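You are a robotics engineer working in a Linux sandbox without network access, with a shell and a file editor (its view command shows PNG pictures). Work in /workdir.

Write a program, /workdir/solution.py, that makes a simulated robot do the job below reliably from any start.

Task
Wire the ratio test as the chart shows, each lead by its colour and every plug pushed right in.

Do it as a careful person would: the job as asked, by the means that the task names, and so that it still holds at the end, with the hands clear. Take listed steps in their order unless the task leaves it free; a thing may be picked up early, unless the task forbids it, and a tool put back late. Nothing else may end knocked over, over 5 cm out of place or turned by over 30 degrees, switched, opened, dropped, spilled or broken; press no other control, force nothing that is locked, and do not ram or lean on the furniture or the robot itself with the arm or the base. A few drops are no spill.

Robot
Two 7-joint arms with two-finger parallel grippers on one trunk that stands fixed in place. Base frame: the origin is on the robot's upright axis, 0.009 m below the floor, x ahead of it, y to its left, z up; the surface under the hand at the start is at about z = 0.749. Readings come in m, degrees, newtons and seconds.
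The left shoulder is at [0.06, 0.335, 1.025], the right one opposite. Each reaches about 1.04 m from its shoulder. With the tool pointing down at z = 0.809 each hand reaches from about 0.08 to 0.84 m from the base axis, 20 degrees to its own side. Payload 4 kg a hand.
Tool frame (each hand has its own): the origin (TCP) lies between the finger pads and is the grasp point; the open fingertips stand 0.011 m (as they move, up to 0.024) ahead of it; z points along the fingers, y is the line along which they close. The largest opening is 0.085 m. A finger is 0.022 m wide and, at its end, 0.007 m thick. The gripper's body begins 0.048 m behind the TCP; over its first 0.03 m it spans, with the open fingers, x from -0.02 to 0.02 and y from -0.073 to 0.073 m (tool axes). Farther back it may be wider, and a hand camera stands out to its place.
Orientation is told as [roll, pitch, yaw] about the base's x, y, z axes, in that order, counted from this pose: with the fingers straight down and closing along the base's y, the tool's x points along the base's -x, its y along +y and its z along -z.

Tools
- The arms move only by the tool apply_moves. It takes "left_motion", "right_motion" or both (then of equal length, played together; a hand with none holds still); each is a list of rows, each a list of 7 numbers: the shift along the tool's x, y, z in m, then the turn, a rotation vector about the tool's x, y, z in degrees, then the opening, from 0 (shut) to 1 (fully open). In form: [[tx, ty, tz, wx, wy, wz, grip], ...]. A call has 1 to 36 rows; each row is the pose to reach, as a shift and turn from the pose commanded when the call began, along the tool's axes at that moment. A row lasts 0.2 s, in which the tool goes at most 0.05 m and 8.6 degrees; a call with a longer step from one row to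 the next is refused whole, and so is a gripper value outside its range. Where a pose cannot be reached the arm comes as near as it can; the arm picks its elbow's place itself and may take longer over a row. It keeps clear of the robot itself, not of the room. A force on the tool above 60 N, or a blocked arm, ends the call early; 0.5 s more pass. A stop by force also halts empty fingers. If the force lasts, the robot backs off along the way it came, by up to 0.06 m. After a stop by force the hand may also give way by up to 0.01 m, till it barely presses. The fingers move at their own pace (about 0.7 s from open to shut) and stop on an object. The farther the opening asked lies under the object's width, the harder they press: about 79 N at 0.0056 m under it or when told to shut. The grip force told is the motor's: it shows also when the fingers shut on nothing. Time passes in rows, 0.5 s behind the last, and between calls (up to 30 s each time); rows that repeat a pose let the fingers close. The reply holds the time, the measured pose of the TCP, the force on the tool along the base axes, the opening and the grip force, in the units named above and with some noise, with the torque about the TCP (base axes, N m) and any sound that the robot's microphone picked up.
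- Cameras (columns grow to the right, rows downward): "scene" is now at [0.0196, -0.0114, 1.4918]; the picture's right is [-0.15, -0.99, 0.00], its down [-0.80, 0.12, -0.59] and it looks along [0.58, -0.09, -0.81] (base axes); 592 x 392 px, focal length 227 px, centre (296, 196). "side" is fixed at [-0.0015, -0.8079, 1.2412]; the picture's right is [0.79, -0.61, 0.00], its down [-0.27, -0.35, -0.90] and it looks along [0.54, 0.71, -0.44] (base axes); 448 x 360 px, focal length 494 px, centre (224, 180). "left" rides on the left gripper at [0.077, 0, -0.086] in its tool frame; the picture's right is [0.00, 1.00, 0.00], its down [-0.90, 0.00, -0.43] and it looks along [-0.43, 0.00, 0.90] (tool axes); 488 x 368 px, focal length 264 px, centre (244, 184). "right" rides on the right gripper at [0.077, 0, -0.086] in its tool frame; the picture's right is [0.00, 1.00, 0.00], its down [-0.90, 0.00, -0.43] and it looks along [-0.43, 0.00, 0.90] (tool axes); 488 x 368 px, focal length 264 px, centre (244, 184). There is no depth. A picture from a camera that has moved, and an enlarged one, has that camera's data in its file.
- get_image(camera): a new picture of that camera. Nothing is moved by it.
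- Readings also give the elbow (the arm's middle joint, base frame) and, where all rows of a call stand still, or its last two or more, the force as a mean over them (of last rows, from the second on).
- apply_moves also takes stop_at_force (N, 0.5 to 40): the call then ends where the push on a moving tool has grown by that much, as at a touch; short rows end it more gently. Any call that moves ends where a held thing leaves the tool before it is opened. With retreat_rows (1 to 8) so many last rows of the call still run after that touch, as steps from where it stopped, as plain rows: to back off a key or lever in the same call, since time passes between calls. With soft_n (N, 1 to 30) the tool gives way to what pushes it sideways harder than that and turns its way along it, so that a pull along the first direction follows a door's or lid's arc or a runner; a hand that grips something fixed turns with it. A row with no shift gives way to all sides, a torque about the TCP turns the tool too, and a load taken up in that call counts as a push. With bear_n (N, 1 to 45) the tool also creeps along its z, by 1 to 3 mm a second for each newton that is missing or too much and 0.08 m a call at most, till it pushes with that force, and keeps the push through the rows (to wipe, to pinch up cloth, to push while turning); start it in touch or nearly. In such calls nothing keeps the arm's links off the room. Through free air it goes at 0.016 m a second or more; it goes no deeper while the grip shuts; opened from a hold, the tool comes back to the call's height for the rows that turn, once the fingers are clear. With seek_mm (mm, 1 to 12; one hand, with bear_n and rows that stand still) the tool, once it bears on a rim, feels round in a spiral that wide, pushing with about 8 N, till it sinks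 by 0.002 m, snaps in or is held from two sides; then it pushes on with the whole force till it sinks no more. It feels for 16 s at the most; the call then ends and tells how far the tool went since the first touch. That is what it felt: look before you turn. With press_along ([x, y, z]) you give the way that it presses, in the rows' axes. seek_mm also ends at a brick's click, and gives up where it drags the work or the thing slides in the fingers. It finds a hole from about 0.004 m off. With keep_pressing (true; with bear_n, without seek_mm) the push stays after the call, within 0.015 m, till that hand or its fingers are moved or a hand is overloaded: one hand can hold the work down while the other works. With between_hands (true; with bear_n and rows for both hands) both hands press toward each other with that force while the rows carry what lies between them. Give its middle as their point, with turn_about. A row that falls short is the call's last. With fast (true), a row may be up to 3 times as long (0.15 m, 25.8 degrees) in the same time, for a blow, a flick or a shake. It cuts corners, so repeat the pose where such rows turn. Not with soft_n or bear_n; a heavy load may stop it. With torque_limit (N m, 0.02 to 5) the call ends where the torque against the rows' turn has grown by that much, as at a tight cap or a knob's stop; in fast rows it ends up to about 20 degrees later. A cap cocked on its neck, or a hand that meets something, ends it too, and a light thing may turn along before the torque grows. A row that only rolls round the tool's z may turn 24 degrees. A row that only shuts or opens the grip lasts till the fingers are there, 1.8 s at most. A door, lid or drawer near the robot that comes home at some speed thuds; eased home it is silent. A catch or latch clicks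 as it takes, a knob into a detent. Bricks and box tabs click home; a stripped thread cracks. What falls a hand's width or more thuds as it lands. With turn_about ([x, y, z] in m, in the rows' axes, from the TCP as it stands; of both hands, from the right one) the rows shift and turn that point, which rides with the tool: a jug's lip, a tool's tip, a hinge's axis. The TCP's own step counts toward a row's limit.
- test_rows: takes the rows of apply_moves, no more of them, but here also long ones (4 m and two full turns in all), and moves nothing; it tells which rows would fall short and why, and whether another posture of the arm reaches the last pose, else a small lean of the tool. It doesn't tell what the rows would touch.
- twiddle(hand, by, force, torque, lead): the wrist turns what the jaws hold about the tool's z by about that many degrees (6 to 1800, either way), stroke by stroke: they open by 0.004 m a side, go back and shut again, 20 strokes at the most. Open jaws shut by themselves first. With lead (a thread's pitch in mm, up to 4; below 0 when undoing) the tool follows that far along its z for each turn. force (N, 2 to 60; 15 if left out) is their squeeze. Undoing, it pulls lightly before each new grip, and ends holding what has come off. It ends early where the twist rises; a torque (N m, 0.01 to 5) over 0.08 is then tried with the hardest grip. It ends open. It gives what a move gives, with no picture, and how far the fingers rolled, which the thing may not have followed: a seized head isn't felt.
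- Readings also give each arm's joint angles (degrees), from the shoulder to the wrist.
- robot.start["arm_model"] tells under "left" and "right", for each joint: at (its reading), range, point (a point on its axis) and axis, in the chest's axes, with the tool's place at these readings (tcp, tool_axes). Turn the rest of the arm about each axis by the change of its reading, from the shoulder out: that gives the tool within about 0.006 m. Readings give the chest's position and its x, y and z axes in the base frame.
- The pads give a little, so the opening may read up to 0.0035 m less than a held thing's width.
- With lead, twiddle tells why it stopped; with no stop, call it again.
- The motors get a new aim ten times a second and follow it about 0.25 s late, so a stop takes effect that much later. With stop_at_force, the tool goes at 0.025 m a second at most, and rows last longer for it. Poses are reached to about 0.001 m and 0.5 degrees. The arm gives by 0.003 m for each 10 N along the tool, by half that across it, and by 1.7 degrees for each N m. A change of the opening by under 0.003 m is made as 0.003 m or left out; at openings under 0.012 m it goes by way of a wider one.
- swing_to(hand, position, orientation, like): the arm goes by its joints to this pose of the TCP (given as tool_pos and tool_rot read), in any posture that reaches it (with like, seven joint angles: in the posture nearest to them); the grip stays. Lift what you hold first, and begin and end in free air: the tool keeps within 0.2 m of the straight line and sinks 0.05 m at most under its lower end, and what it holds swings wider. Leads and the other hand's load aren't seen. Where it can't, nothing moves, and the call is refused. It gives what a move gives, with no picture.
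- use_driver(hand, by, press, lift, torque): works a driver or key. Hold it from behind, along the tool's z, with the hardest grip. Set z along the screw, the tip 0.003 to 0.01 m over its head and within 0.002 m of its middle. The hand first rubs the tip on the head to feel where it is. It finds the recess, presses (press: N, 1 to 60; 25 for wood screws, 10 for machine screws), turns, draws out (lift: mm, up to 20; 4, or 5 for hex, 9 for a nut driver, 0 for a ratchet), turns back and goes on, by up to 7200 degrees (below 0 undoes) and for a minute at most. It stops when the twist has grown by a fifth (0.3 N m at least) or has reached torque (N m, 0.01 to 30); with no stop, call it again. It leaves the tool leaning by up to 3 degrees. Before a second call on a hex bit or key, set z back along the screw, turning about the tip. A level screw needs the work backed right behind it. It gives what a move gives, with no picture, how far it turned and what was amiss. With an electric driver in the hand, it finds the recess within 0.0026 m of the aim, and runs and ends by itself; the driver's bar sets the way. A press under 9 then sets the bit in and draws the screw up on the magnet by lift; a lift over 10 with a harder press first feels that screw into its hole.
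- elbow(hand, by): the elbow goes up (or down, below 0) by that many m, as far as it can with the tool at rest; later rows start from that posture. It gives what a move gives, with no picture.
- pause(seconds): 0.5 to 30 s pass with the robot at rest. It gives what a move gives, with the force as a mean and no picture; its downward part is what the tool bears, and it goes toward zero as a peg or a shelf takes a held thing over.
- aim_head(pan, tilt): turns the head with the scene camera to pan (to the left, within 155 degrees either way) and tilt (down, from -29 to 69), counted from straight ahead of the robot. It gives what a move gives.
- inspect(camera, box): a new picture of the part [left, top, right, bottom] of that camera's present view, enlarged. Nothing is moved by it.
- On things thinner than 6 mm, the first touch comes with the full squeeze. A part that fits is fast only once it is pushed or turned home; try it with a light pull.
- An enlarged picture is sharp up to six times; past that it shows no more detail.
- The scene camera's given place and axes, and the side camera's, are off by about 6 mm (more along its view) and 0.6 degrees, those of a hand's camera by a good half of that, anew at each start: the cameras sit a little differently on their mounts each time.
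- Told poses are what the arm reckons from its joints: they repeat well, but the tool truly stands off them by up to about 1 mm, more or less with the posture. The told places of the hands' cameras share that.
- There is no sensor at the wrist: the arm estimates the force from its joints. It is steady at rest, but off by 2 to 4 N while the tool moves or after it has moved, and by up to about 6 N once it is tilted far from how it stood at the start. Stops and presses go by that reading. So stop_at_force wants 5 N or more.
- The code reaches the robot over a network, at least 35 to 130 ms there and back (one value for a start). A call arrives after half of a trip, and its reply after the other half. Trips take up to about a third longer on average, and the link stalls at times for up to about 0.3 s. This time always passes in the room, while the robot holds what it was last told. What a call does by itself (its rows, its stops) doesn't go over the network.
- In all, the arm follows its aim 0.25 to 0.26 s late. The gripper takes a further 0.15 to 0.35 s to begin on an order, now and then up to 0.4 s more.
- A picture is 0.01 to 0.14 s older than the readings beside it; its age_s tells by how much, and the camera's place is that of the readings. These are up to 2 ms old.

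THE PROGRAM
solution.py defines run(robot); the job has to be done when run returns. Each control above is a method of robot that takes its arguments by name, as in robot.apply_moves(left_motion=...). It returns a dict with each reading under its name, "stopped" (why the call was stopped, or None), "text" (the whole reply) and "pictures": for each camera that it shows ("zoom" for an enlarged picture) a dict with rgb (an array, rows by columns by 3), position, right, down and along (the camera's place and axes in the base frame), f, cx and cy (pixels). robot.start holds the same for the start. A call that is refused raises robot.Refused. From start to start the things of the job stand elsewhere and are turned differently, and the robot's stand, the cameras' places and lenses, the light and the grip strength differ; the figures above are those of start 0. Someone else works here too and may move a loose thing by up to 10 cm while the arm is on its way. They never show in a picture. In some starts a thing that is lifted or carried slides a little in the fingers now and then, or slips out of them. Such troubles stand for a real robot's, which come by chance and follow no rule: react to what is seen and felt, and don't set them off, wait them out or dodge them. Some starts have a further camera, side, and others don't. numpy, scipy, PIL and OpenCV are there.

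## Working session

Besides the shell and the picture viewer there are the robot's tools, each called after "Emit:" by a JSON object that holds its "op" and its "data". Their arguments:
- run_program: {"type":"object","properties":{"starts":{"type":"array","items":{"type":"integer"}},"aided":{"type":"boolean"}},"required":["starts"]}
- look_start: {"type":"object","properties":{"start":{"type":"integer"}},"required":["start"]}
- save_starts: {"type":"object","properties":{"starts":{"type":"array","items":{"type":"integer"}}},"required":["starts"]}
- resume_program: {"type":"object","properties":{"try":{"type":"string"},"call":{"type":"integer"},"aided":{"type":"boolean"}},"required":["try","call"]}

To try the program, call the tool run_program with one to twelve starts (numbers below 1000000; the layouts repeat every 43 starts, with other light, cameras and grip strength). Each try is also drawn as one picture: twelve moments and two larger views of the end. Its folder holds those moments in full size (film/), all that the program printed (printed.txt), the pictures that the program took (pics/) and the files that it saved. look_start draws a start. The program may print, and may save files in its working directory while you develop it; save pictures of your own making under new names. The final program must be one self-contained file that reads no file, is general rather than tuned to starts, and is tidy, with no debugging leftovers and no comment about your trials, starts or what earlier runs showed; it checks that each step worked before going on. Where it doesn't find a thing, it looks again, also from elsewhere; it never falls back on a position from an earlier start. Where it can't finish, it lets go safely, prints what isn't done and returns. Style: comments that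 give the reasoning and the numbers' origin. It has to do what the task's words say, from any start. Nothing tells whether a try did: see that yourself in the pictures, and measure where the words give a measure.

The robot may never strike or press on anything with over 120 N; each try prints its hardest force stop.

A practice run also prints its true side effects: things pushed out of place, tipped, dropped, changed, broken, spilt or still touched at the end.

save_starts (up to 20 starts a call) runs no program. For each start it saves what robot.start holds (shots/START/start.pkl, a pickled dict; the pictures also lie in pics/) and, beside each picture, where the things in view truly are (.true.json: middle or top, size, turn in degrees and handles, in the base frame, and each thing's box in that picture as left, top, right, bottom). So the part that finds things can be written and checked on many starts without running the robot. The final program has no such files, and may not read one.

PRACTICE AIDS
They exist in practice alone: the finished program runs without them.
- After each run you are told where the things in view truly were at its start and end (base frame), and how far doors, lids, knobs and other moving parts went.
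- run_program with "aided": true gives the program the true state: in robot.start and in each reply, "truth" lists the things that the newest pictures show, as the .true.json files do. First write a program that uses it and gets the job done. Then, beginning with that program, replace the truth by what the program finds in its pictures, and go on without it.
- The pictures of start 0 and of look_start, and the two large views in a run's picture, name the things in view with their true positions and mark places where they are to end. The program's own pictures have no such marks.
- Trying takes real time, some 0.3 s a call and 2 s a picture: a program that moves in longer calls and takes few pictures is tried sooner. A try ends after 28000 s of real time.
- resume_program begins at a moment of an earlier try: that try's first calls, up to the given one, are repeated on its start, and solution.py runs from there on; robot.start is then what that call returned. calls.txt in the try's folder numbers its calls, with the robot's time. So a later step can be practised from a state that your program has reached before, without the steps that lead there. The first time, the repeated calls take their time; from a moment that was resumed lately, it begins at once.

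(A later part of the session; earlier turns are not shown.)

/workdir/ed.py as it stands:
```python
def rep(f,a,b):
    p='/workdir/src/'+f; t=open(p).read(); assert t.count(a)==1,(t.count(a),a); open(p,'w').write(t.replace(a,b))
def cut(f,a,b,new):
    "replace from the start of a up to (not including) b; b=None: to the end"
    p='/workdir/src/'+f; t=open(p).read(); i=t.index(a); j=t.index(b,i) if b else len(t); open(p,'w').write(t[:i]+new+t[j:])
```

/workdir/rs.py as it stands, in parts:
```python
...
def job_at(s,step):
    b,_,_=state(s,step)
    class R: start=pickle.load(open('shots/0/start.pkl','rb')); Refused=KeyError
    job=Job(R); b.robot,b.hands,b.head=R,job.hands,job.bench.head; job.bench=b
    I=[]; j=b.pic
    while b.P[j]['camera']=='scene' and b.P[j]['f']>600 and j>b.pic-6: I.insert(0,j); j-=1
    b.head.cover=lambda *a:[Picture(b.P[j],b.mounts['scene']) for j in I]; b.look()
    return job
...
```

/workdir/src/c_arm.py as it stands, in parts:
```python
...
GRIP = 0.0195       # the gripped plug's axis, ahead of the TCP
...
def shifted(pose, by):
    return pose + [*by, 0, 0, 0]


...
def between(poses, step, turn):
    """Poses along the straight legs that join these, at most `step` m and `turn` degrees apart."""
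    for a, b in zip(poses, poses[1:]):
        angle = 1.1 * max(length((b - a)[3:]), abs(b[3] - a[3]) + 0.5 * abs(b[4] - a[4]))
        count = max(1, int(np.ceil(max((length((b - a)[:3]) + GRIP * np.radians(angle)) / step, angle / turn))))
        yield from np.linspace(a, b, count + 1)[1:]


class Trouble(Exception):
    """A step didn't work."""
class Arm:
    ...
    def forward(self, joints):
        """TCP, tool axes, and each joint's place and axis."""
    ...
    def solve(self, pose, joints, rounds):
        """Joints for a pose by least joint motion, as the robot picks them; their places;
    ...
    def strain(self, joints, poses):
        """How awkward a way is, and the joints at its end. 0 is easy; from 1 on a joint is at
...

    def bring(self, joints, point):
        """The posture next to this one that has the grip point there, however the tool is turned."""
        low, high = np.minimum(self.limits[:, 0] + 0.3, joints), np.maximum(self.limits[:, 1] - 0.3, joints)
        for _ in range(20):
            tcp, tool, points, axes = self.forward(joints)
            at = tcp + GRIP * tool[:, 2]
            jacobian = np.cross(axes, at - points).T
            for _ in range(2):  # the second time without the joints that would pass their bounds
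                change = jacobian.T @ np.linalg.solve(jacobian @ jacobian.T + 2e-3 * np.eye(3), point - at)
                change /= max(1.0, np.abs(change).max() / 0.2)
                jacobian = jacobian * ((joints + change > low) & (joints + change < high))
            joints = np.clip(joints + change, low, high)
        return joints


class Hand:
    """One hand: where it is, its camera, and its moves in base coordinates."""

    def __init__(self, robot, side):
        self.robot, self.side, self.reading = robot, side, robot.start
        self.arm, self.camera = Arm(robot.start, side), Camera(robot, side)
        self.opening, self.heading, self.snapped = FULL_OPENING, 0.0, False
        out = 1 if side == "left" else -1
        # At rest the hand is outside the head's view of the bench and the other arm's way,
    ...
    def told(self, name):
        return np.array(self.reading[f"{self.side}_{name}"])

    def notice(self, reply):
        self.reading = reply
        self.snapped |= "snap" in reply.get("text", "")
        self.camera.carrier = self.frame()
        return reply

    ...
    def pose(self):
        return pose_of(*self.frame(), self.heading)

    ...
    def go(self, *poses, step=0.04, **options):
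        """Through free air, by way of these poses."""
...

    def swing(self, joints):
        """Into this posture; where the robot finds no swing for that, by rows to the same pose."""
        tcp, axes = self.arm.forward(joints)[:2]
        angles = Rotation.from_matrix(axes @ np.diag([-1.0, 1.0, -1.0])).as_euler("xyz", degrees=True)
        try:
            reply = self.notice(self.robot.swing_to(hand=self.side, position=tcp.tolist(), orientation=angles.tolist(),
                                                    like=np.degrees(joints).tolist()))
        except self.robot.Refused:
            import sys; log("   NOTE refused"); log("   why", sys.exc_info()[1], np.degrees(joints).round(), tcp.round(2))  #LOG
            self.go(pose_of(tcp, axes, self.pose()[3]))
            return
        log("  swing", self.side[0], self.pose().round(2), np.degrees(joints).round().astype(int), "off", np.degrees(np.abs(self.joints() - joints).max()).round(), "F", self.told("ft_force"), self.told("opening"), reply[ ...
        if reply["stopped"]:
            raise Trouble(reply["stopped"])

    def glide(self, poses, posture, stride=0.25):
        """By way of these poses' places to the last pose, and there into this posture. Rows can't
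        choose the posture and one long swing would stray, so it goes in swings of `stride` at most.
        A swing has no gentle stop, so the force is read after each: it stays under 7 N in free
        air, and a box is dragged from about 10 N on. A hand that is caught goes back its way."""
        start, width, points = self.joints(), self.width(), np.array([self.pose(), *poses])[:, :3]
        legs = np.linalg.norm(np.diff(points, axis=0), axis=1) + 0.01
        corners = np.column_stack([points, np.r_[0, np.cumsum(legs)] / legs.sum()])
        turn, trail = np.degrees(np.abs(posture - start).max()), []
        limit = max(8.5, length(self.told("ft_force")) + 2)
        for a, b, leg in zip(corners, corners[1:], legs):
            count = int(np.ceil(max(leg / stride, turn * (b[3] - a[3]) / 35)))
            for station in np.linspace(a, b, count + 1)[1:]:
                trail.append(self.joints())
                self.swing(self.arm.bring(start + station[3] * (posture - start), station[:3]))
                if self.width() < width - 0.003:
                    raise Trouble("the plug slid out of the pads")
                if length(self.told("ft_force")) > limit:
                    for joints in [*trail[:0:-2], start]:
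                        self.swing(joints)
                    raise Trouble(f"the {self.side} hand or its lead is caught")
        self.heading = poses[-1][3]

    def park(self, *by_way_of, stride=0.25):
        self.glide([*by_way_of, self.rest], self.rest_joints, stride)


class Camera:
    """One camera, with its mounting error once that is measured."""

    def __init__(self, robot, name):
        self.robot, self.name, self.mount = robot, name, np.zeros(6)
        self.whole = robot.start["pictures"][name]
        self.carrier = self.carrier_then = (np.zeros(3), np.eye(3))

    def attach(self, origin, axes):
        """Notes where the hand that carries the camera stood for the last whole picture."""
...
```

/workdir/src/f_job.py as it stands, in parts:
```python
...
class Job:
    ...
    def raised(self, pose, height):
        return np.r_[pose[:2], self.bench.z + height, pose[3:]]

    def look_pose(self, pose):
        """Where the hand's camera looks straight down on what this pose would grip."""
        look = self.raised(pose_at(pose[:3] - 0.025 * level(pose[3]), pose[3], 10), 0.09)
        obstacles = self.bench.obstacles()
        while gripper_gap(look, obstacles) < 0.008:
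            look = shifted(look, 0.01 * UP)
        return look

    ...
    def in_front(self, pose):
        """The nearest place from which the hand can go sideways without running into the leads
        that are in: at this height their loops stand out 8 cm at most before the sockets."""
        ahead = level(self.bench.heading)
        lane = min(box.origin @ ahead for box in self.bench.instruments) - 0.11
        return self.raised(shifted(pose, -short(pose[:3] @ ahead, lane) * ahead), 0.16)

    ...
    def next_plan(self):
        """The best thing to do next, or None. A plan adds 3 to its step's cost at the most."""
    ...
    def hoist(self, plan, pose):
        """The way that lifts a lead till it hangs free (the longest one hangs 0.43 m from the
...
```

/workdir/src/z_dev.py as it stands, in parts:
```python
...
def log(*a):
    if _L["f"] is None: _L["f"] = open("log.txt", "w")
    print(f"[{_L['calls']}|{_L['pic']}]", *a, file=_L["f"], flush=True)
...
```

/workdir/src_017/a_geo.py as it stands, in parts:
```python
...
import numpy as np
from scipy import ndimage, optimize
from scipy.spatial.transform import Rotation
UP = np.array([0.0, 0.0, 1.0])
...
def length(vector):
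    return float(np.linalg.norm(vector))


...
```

```bash
cd /workdir && python3 - <<'E'
from ed import *
cut('c_arm.py','    def bring(self','class Hand:','''    def thread(self, start, end, places):
        """A posture for each of these places, from `start` to `end`, however the tool is turned
        between. Like a stretched band they change evenly, keep the joints 13 degrees off their
        limits, and have the grip point near the way: most of all at its height, least at its pace."""
        path, count = np.linspace(start, end, len(places)), len(places) - 2
        even = np.kron(2 * np.eye(count) - np.eye(count, k=1) - np.eye(count, k=-1), np.eye(7))
        for weight in np.minimum(np.geomspace(0.2, 30, 24), 8):
            blocks, pull = [], np.diff(path, 2, axis=0)
            for k, (joints, place, along) in enumerate(zip(path[1:], places[1:], places[2:] - places[:-2])):
                tcp, tool, points, axes = self.forward(joints)
                at = tcp + GRIP * tool[:, 2]
                weights = weight * np.diag([1, 1, 2]) @ (np.eye(3) - 0.8 * np.outer(along, along) / (along @ along + 1e-5))
                jacobian = weights @ np.cross(axes, at - points).T
                over = joints - np.clip(joints, self.limits[:, 0] + 0.23, self.limits[:, 1] - 0.23)
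                blocks.append(jacobian.T @ jacobian + np.diag(0.02 * weight + 30 * (over != 0)))
                pull[k] += jacobian.T @ weights @ (place - at) - 30 * over
            change = np.linalg.solve(even + linalg.block_diag(*blocks), pull.ravel()).reshape(-1, 7)
            path[1:-1] += change / max(1.0, np.abs(change).max() / 0.2)
        return path


''')
rep('a_geo.py',"import ndimage, optimize","import linalg, ndimage, optimize")
cut('c_arm.py','    def swing(self, joints):','        log("  swing"','''    def swing(self, joints):
        """Into this posture; tells whether the robot found a way there."""
        tcp, axes = self.arm.forward(joints)[:2]
        angles = Rotation.from_matrix(axes @ np.diag([-1.0, 1.0, -1.0])).as_euler("xyz", degrees=True)
        try:
            reply = self.notice(self.robot.swing_to(hand=self.side, position=tcp.tolist(), orientation=angles.tolist(),
                                                    like=np.degrees(joints).tolist()))
        except self.robot.Refused:
            import sys; log("   NOTE refused"); log("   why", sys.exc_info()[1], np.degrees(joints).round(), tcp.round(2))  #LOG
            return False
''')
cut('c_arm.py','''            raise Trouble(reply["stopped"])

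    def glide''','    def park(','''            raise Trouble(reply["stopped"])
        return True

    def stations(self, poses, posture, stride):
        """Postures on the way by these poses' places, at most `stride` m and 35 degrees apart."""
        corners, places, turns = np.array([self.pose(), *poses])[:, :3], [self.pose()[:3]], []
        for a, b in zip(corners, corners[1:]):
            places += list(np.linspace(a, b, 3 + int(length(b - a) / 0.035))[1:])
            turns.append(len(places) - 1)
        path, kept = self.arm.thread(self.joints(), posture, np.array(places)), [0]
        tcps = [self.arm.forward(joints)[0] for joints in path]
        for k in range(1, len(path)):
            if (k in turns or length(tcps[k + 1] - tcps[kept[-1]]) > stride
                    or np.abs(path[k + 1] - path[kept[-1]]).max() > np.radians(35)):
                kept.append(k)
        return path[kept[1:]]

    def glide(self, poses, posture, stride=0.25):
        """By way of these poses' places to the last pose, and there into this posture. Rows can't
        choose the posture and one long swing would stray, so it goes in short swings. A swing
        has no gentle stop, so the force is read after each: it stays under 7 N in free air, and
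        a box is dragged from about 10 N on. A hand that is caught goes back its way."""
        width, trail = self.width(), []
        limit = max(8.5, length(self.told("ft_force")) + 2)
        for station in self.stations(poses, posture, stride):
            trail.append(self.joints())
            arrived = self.swing(station)
            if self.width() < width - 0.003:
                raise Trouble("the plug slid out of the pads")
            if length(self.told("ft_force")) > limit:
                for joints in trail[::-1]:
                    self.swing(joints)
                raise Trouble(f"the {self.side} hand or its lead is caught")
        self.heading = poses[-1][3]
        if not arrived:
            self.go(poses[-1])

''')
E
cat > t14.py <<'E'
from rs import *
import time
for s,k in ((18,5),(18,7),(18,11),(14,0),(14,4),(14,8),(14,11),(19,0),(19,5),(12,0),(12,4),(13,5)):
    builtins.log=lambda *a:None
    j=job_at(s,k); p=j.next_plan(); h=p.hand; g=p.step.grip.pose
    if p.over is None: continue
    lifted=j.raised(g,0.05); q=h.arm.strain(p.start,[j.look_pose(g),g,lifted])[1]
    high=j.in_front(g); home=shifted(p.over,-0.04*UP)
    for nm,q0,p0,way,q1,st in (('carry',q,lifted,[high,*(j.hoist(p,high) if p.step.hoist else []),j.in_front(p.over),p.over],p.posture,0.075),
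        ('park',h.arm.strain(p.posture,[p.over,home])[1],home,[j.in_front(home),j.raised(j.in_front(home),0.28),h.rest],h.rest_joints,0.13),
        ('come',h.rest_joints,h.rest,[j.raised(j.look_pose(g),0.24),j.look_pose(g)],p.start,0.25)):
        h.joints=lambda:q0; h.pose=lambda:p0
        t=time.time(); S=np.vstack([q0,h.stations(way,q1,st)]); t=time.time()-t
        C=np.array([p0,*way])[:,:3]; D=np.vstack([np.linspace(a,b,60) for a,b in zip(C,C[1:])])
        T=np.array([(lambda f:f[0]+GRIP*f[1][:,2])(h.arm.forward(x)) for a,b in zip(S,S[1:]) for x in np.linspace(a,b,5)])
        dv=T-D[np.linalg.norm(T[:,None]-D,axis=2).argmin(1)]
        print('%s n%d step%d j4 %d x+%d z%d t%.1f |'%(nm,len(S)-1,np.degrees(abs(np.diff(S,axis=0)).max()),np.degrees(S[:,3].max()),1e3*dv[:,0].max(),1e3*dv[:,2].min(),t),end=' ')
    print(s,k)
E
python3 t14.py; cat runs/0[12][06789]*/log.txt | grep " swing " | python3 -c "
import sys,re,numpy as np
print(np.sort([int(re.findall(r'\[([^\[\]|]*)\]',l)[1].split()[3]) for l in sys.stdin])[-12:])"
```

```text
carry n10 step27 j4 132 x+6 z-4 t0.0 | park n9 step28 j4 132 x+22 z-15 t0.1 | come n4 step29 j4 102 x+5 z-1 t0.0 | 18 5
carry n8 step28 j4 133 x+54 z-6 t0.0 | park n9 step34 j4 132 x+20 z-23 t0.1 | come n4 step27 j4 113 x+22 z-2 t0.1 | 18 7
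carry n7 step30 j4 133 x+57 z-9 t0.0 | park n9 step34 j4 132 x+20 z-23 t0.1 | come n4 step34 j4 110 x+20 z0 t0.1 | 18 11
carry n8 step27 j4 130 x+3 z-3 t0.0 | park n10 step29 j4 131 x+8 z-4 t0.1 | come n3 step30 j4 114 x+19 z-1 t0.1 | 14 0
carry n10 step28 j4 134 x+28 z-6 t0.0 | park n9 step34 j4 132 x+18 z-19 t0.1 | come n3 step33 j4 129 x+13 z-2 t0.0 | 14 4
carry n23 step32 j4 131 x+7 z-11 t0.1 | park n9 step29 j4 132 x+11 z-9 t0.1 | come n5 step26 j4 91 x+19 z-4 t0.1 | 14 8
carry n14 step33 j4 132 x+46 z-10 t0.1 | park n10 step34 j4 132 x+35 z-22 t0.1 | come n4 step27 j4 112 x+0 z-2 t0.0 | 14 11
carry n9 step26 j4 133 x+4 z-3 t0.0 | park n10 step27 j4 132 x+20 z-14 t0.1 | come n3 step32 j4 122 x+20 z-1 t0.0 | 19 0
carry n6 step24 j4 105 x+2 z-6 t0.0 | park n11 step24 j4 114 x+6 z-2 t0.1 | come n5 step33 j4 98 x+21 z-2 t0.1 | 19 5
carry n21 step28 j4 132 x+10 z-10 t0.1 | park n8 step31 j4 132 x+14 z-8 t0.1 | come n3 step24 j4 89 x+12 z-1 t0.0 | 12 0
carry n19 step12 j4 93 x+1 z-3 t0.1 | park n12 step19 j4 89 x+6 z-2 t0.1 | come n3 step23 j4 116 x+15 z-3 t0.0 | 12 4
carry n9 step19 j4 119 x+3 z-1 t0.0 | park n9 step27 j4 119 x+6 z-3 t0.1 | come n3 step28 j4 99 x+14 z-1 t0.0 | 13 5Traceback (most recent call last):
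  File "<string>", line 3, in <module>
    print(np.sort([int(re.findall(r'\[([^\[\]|]*)\]',l)[1].split()[3]) for l in sys.stdin])[-12:])
                       ~~~~~~~~~~~~~~~~~~~~~~~~~~~~~~~~^^^
IndexError: list index out of range
```

```bash
cd /workdir && wc -l src/*.py && cat src/c_arm.py
```

```text
  139 src/a_geo.py
  155 src/b_leads.py
  354 src/c_arm.py
  268 src/d_bench.py
  187 src/e_grip.py
  556 src/f_job.py
   51 src/z_dev.py
 1710 total
from b_leads import *  #DEV

FULL_OPENING = 0.085
EMPTY = 0.0019      # shut on nothing the opening reads 1.6 mm, on a cord 2.1 mm or more
FINGERTIP = 0.0232  # ahead of the TCP, with the fingers nearly shut
PAD = 0.011         # half a finger's width
GRIP = 0.0195       # the gripped plug's axis, ahead of the TCP
CAMERA_PLACE, CAMERA_AXIS = np.array([0.077, 0, -0.086]), np.array([-0.43, 0, 0.9])  # tool axes
DOWN = np.diag([1.0, -1.0, -1.0])


def pose_at(point, heading, tilt, roll=0.0):
    """A hand's pose: where its grip point is, the side its camera is on (heading), how far
    the fingers point from straight down to that side (tilt), and its sideways lean (roll)."""
    return np.array([*point, heading, tilt, roll], float)


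def shifted(pose, by):
    return pose + [*by, 0, 0, 0]


def tool_frame(pose):
    """TCP and tool axes (as columns) of a pose."""
    axes = Rotation.from_euler("ZXY", [pose[3], pose[5], -pose[4]], degrees=True).as_matrix() @ DOWN
    return pose[:3] - GRIP * axes[:, 2], axes


def pose_of(tcp, axes, near):
    """The pose with this TCP and these tool axes whose heading is within half a turn of `near`."""
    heading, roll, tilt = Rotation.from_matrix(axes @ DOWN).as_euler("ZXY", degrees=True)
    return pose_at(tcp + GRIP * axes[:, 2], near + wrap(heading - near), -tilt, roll)


def looking_at(target, heading, tilt, distance):
    """The pose in which the hand's camera has the target on its axis, that far off."""
    tcp, axes = tool_frame(pose_at([0, 0, 0], heading, tilt))
    return pose_at(target - tcp - axes @ (CAMERA_PLACE + distance * CAMERA_AXIS), heading, tilt)


def between(poses, step, turn):
    """Poses along the straight legs that join these, at most `step` m and `turn` degrees apart."""
    for a, b in zip(poses, poses[1:]):
        angle = 1.1 * max(length((b - a)[3:]), abs(b[3] - a[3]) + 0.5 * abs(b[4] - a[4]))
        count = max(1, int(np.ceil(max((length((b - a)[:3]) + GRIP * np.radians(angle)) / step, angle / turn))))
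        yield from np.linspace(a, b, count + 1)[1:]


class Trouble(Exception):
    """A step didn't work."""


class Arm:
    """Kinematics of one arm, to foresee the postures that a way would lead it through."""

    def __init__(self, start, side):
        model, chest = start["arm_model"][side], np.array(start["chest position"])
        self.zero, self.limits = np.radians(model["at"]), np.radians(model["range"])
        self.points, self.tcp = np.array(model["point"]) + chest, np.array(model["tcp"]) + chest
        self.axes = np.array([np.array(axis) / length(axis) for axis in model["axis"]])
        self.tool = Rotation.from_matrix(np.array(model["tool_axes"]).T).as_matrix()

    def forward(self, joints):
        """TCP, tool axes, and each joint's place and axis."""
        turns = Rotation.from_rotvec(self.axes * (joints - self.zero)[:, None]).as_matrix()
        turn, shift, points, axes = np.eye(3), np.zeros(3), [], []
        for point, axis, own in zip(self.points, self.axes, turns):
            points.append(turn @ point + shift)
            axes.append(turn @ axis)
            turn = turn @ own
            shift = points[-1] - turn @ point
        return turn @ self.tcp + shift, turn @ self.tool, np.array(points), np.array(axes)

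    def solve(self, pose, joints, rounds):
        """Joints for a pose by least joint motion, as the robot picks them; their places;
        and how far the tool was still off in the last round."""
        tcp, tool = tool_frame(pose)
        for _ in range(rounds):
            at, turned, points, axes = self.forward(joints)
            miss = np.r_[tcp - at, cv2.Rodrigues(tool @ turned.T)[0].ravel()]
            jacobian = np.hstack([np.cross(axes, at - points), axes]).T
            change = jacobian.T @ np.linalg.solve(jacobian @ jacobian.T + 1e-4 * np.eye(6), miss)
            joints = joints + change / max(1.0, np.abs(change).max() / 0.4)
        return joints, points, length(miss[:3])

    def strain(self, joints, poses):
        """How awkward a way is, and the joints at its end. 0 is easy; from 1 on a joint is at
        its limit, the arm is stretched out, or the forearm is at the robot's columns or the bench."""
        worst = 0.0
        for pose in between(poses, 0.06, 14):
            joints, points, miss = self.solve(pose, joints, 3)
            room = np.minimum(joints - self.limits[:, 0], self.limits[:, 1] - joints).min()
            forearm = np.linspace(points[3], points[5], 4)
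            mast = np.linalg.norm(forearm[:, :2], axis=1).min()
            column = length(np.abs(points[5, :2]) - np.abs(self.points[0, :2]))
            worst = max(worst, (17 - np.degrees(room)) / 15, (0.2 - mast) / 0.06,
                        (0.19 - column) / 0.05, (1.0 - points[3, 2]) / 0.08,
                        (45 - np.degrees(joints[3])) / 25, miss / 0.004)
            if worst > 2:
                return 2.0, joints
        return worst, joints

    def postures(self, poses):
        """Postures to begin this way in, with the elbow in, up or out and the wrist bent
        either way, as far as they are easy: (strain, joints at its start, joints at its end)."""
        inward = -np.sign(self.points[0, 1]) * heading_of(poses[0][:3] - self.points[0])
        for swivel in (-50, 0, 50):
            joints = self.solve(poses[0], np.radians([inward + swivel, 35, swivel, 100, 0, 40, 0]), 25)[0]
            for start in (joints, joints * [1, 1, 1, 1, 1, -1, 1] + np.radians([0, 0, 0, 0, 180, 0, 180])):
                start = np.radians(wrap(np.degrees(start)))
                strain, end = self.strain(start, [poses[0], *poses])
                if strain < 0.7:
                    yield strain, start, end

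    def thread(self, start, end, places):
        """A posture for each of these places, from `start` to `end`, however the tool is turned
        between. Like a stretched band they change evenly, keep the joints 13 degrees off their
        limits, and have the grip point near the way: most of all at its height, least at its pace."""
        path, count = np.linspace(start, end, len(places)), len(places) - 2
        even = np.kron(2 * np.eye(count) - np.eye(count, k=1) - np.eye(count, k=-1), np.eye(7))
        for weight in np.minimum(np.geomspace(0.2, 30, 24), 8):
            blocks, pull = [], np.diff(path, 2, axis=0)
            for k, (joints, place, along) in enumerate(zip(path[1:], places[1:], places[2:] - places[:-2])):
                tcp, tool, points, axes = self.forward(joints)
                at = tcp + GRIP * tool[:, 2]
                weights = weight * np.diag([1, 1, 2]) @ (np.eye(3) - 0.8 * np.outer(along, along) / (along @ along + 1e-5))
                jacobian = weights @ np.cross(axes, at - points).T
                over = joints - np.clip(joints, self.limits[:, 0] + 0.23, self.limits[:, 1] - 0.23)
                blocks.append(jacobian.T @ jacobian + np.diag(0.02 * weight + 30 * (over != 0)))
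                pull[k] += jacobian.T @ weights @ (place - at) - 30 * over
            change = np.linalg.solve(even + linalg.block_diag(*blocks), pull.ravel()).reshape(-1, 7)
            path[1:-1] += change / max(1.0, np.abs(change).max() / 0.2)
        return path


class Hand:
    """One hand: where it is, its camera, and its moves in base coordinates."""

    def __init__(self, robot, side):
        self.robot, self.side, self.reading = robot, side, robot.start
        self.arm, self.camera = Arm(robot.start, side), Camera(robot, side)
        self.opening, self.heading, self.snapped = FULL_OPENING, 0.0, False
        out = 1 if side == "left" else -1
        # At rest the hand is outside the head's view of the bench and the other arm's way,
        # with every joint near the middle of its range.
        self.rest = pose_at([0.40, 0.62 * out, 1.05], 20 * out, 10)
        self.rest_joints = self.arm.solve(self.rest, np.radians([-40, 10, 0, 90, 0, 65, 20]), 30)[0]
        self.notice(robot.start)
        self.camera.attach(*self.frame())

    def told(self, name):
        return np.array(self.reading[f"{self.side}_{name}"])

    def notice(self, reply):
        self.reading = reply
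        self.snapped |= "snap" in reply.get("text", "")
        self.camera.carrier = self.frame()
        return reply

    def frame(self):
        turn = Rotation.from_euler("xyz", self.told("tool_rot"), degrees=True).as_matrix()
        return self.told("tool_pos"), turn @ np.diag([-1.0, 1.0, -1.0])

    def pose(self):
        return pose_of(*self.frame(), self.heading)

    def joints(self):
        return np.radians(self.told("joint angles"))

    def send(self, poses, aim=None, **options):
        """One call through these poses. Rows count from the pose that was last commanded:
        `aim` while the arm is loaded, else the one it has."""
        start = self.pose()
        tcp, axes = tool_frame(start if aim is None else aim)
        rows = []
        for pose in poses:
            goal, turned = tool_frame(pose)
            turn = Rotation.from_matrix(axes.T @ turned).as_rotvec(degrees=True)
            rows.append([float(v) for v in (*axes.T @ (goal - tcp), *turn, self.opening / FULL_OPENING)])
        reply = self.notice(self.robot.apply_moves(**{f"{self.side}_motion": rows}, **options))
        # Headings count whole turns, so that of the row where the hand ended is kept.
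        now = self.pose()
        self.heading = min([start, *poses], key=lambda p: length((p - now)[:3]) + abs(wrap(p[3] - now[3])) / 300)[3]
        log("  mv", self.side[0], len(rows), poses[-1].round(3), "err", ((self.pose() - poses[-1]) * [1e3, 1e3, 1e3, 1, 1, 1]).round(1), "F", self.told("ft_force"), self.told("opening"), self.told("joint angles").round().astype(int), (reply["stopped"] or "")[:90], reply.get("heard", ""), reply["time_s"])  #LOG
        return reply["stopped"]

    def go(self, *poses, step=0.04, **options):
        """Through free air, by way of these poses."""
        way = list(between([self.pose(), *poses], step, 8.0))
        for first in range(0, len(way), 36):
            part = way[first:first + 36]
            stopped = self.send(part, **options)
            if stopped or length((self.pose() - part[-1])[:3]) > 0.009:
                raise Trouble(stopped or f"the {self.side} hand didn't get where it should")

    def creep(self, pose):
        """Slowly to a pose near things; anything in the way is a Trouble."""
        self.go(pose, step=0.005, stop_at_force=8)

    def feel(self, depth, force, step=0.002):
        """Slowly down till the push has grown by `force`; whether it has within that depth."""
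        start = self.pose()
        rows = np.linspace(start, shifted(start, -depth * UP), min(36, int(np.ceil(depth / step))) + 1)
        return bool(self.send(rows[1:], stop_at_force=force))

    def press(self, calm, floor, limit):
        """Pushes down, 4 to 10 N harder with each step, till a snap is heard and the push has
        grown again, or up to `limit`, or down to the height `floor`; then takes the load off.
        The arm gives way aslant, which would cock the plug, so each step also takes back the
        sideways force (against the reading `calm`, at the arm's 0.2 mm a newton) and the lean."""
        start = aim = self.pose()
        for _ in range(18):
            push, pose = self.told("ft_force") - calm, self.pose()
            if self.snapped:
                limit = min(limit, max(10, push[2] + 3), 36)
            if push[2] > limit or pose[2] < floor:
                break
            goal = aim + [*0.0002 * push[:2], -0.006, *(start - pose)[3:]]
            if self.send([(aim + goal) / 2, goal], aim):
                return
            aim = goal
        self.send(np.linspace(aim, self.pose(), 6)[1:], aim)

    def fingers(self, opening, sink=0.0):
        self.opening = opening
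        self.send([shifted(self.pose(), -sink * UP)] * 4)
        return self.width()

    def width(self):
        return float(self.told("opening"))

    def swing(self, joints):
        """Into this posture; tells whether the robot found a way there."""
        tcp, axes = self.arm.forward(joints)[:2]
        angles = Rotation.from_matrix(axes @ np.diag([-1.0, 1.0, -1.0])).as_euler("xyz", degrees=True)
        try:
            reply = self.notice(self.robot.swing_to(hand=self.side, position=tcp.tolist(), orientation=angles.tolist(),
                                                    like=np.degrees(joints).tolist()))
        except self.robot.Refused:
            import sys; log("   NOTE refused"); log("   why", sys.exc_info()[1], np.degrees(joints).round(), tcp.round(2))  #LOG
            return False
        log("  swing", self.side[0], self.pose().round(2), np.degrees(joints).round().astype(int), "off", np.degrees(np.abs(self.joints() - joints).max()).round(), "F", self.told("ft_force"), self.told("opening"), reply["stopped"] or "", reply["time_s"])  #LOG
        if reply["stopped"]:
            raise Trouble(reply["stopped"])
        return True

    def stations(self, poses, posture, stride):
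        """Postures on the way by these poses' places, at most `stride` m and 35 degrees apart."""
        corners, places, turns = np.array([self.pose(), *poses])[:, :3], [self.pose()[:3]], []
        for a, b in zip(corners, corners[1:]):
            places += list(np.linspace(a, b, 3 + int(length(b - a) / 0.035))[1:])
            turns.append(len(places) - 1)
        path, kept = self.arm.thread(self.joints(), posture, np.array(places)), [0]
        tcps = [self.arm.forward(joints)[0] for joints in path]
        for k in range(1, len(path)):
            if (k in turns or length(tcps[k + 1] - tcps[kept[-1]]) > stride
                    or np.abs(path[k + 1] - path[kept[-1]]).max() > np.radians(35)):
                kept.append(k)
        return path[kept[1:]]

    def glide(self, poses, posture, stride=0.25):
        """By way of these poses' places to the last pose, and there into this posture. Rows can't
        choose the posture and one long swing would stray, so it goes in short swings. A swing
        has no gentle stop, so the force is read after each: it stays under 7 N in free air, and
        a box is dragged from about 10 N on. A hand that is caught goes back its way."""
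        width, trail = self.width(), []
        limit = max(8.5, length(self.told("ft_force")) + 2)
        for station in self.stations(poses, posture, stride):
            trail.append(self.joints())
            arrived = self.swing(station)
            if self.width() < width - 0.003:
                raise Trouble("the plug slid out of the pads")
            if length(self.told("ft_force")) > limit:
                for joints in trail[::-1]:
                    self.swing(joints)
                raise Trouble(f"the {self.side} hand or its lead is caught")
        self.heading = poses[-1][3]
        if not arrived:
            self.go(poses[-1])

    def park(self, *by_way_of, stride=0.25):
        self.glide([*by_way_of, self.rest], self.rest_joints, stride)


class Camera:
    """One camera, with its mounting error once that is measured."""

    def __init__(self, robot, name):
        self.robot, self.name, self.mount = robot, name, np.zeros(6)
        self.whole = robot.start["pictures"][name]
        self.carrier = self.carrier_then = (np.zeros(3), np.eye(3))

    def attach(self, origin, axes):
        """Notes where the hand that carries the camera stood for the last whole picture."""
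        self.carrier_then = (origin, axes)

    def take(self):
        self.whole = self.robot.get_image(camera=self.name)["pictures"][self.name]
        self.attach(*self.carrier)
        return Picture(self.whole, self.mount)

    def view(self):
        """The camera as it stands now, without taking a picture."""
        turn = self.carrier[1] @ self.carrier_then[1].T
        data = dict(self.whole, **{axis: turn @ self.whole[axis] for axis in ("right", "down", "along")})
        data["position"] = self.carrier[0] + turn @ (self.whole["position"] - self.carrier_then[0])
        return Picture(data, self.mount)

    def enlarge(self, pixel, times):
        size = np.array(self.whole["rgb"].shape[1::-1])
        part = (size / times).round()
        corner = np.clip(pixel - part / 2, 0, size - part).round()
        box = [int(v) for v in (*corner, *corner + part)]
        return Picture(self.robot.inspect(camera=self.name, box=box)["pictures"]["zoom"], self.mount)

    def zoom(self, point, times):
        return self.enlarge(self.view().project(point), times)

    def cover(self, points, focal):
        """Enlarged pictures of that focal length (px) which together show all these points.
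        They overlap by more than a socket's width."""
        view = self.view()
        size = np.array(view.rgb.shape[1::-1])
        pixels = np.clip(view.project(points), 0, size)
        low, high, part = pixels.min(axis=0), pixels.max(axis=0), size * view.f / focal
        overlap = 0.04 * view.f
        counts = np.ceil((high - low - overlap) / (part - overlap)).astype(int)
        middles = [np.linspace(a + p / 2, b - p / 2, n) if n > 1 else [(a + b) / 2]
                   for a, b, p, n in zip(low, high, part, counts)]
        return [self.enlarge(np.array(m), focal / view.f) for m in itertools.product(*middles)]


def gripper_gap(pose, points, opening=0.0165):
    """Least distance of these points from the nearly shut gripper; below 0 inside it."""
    tcp, axes = tool_frame(pose)
    x, y, z = ((points - tcp) @ axes).T
    behind = FINGERTIP - z

    def block(first, last, low, high, half):
        return np.max([first - behind, behind - last, low - x, x - high, abs(y) - half], axis=0).min()
    # The fingers' linkage spreads from the pads toward the knuckles.
    thick = np.interp(behind, [0.035, 0.047, 0.08, 0.09], [PAD, 0.02, 0.02, 0.032])
    wide = np.interp(behind, [0, 0.035, 0.047, 0.091], np.r_[opening / 2 + np.array([0.0078, 0.015, 0.031]), 0.061 + opening / 6])
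    return float(min(block(0, 0.125, -thick, thick, wide),
                     block(0.110, 0.33, -0.045, 0.045, 0.045),   # wrist
                     block(0.095, 0.14, 0.030, 0.105, 0.018),    # camera
                     block(0.130, 0.18, -0.070, 0.0, 0.025)))    # connector


def fingertips(pose, opening):
    """Points on the ends of both fingers, with half a millimetre to spare."""
    tcp, axes = tool_frame(pose)
    across = opening / 2 + np.linspace(-0.0005, 0.0075, 5)
    points = itertools.product(np.linspace(-PAD, PAD, 9), [*across, *-across], [FINGERTIP])
    return tcp + np.array(list(points)) @ axes.T
```

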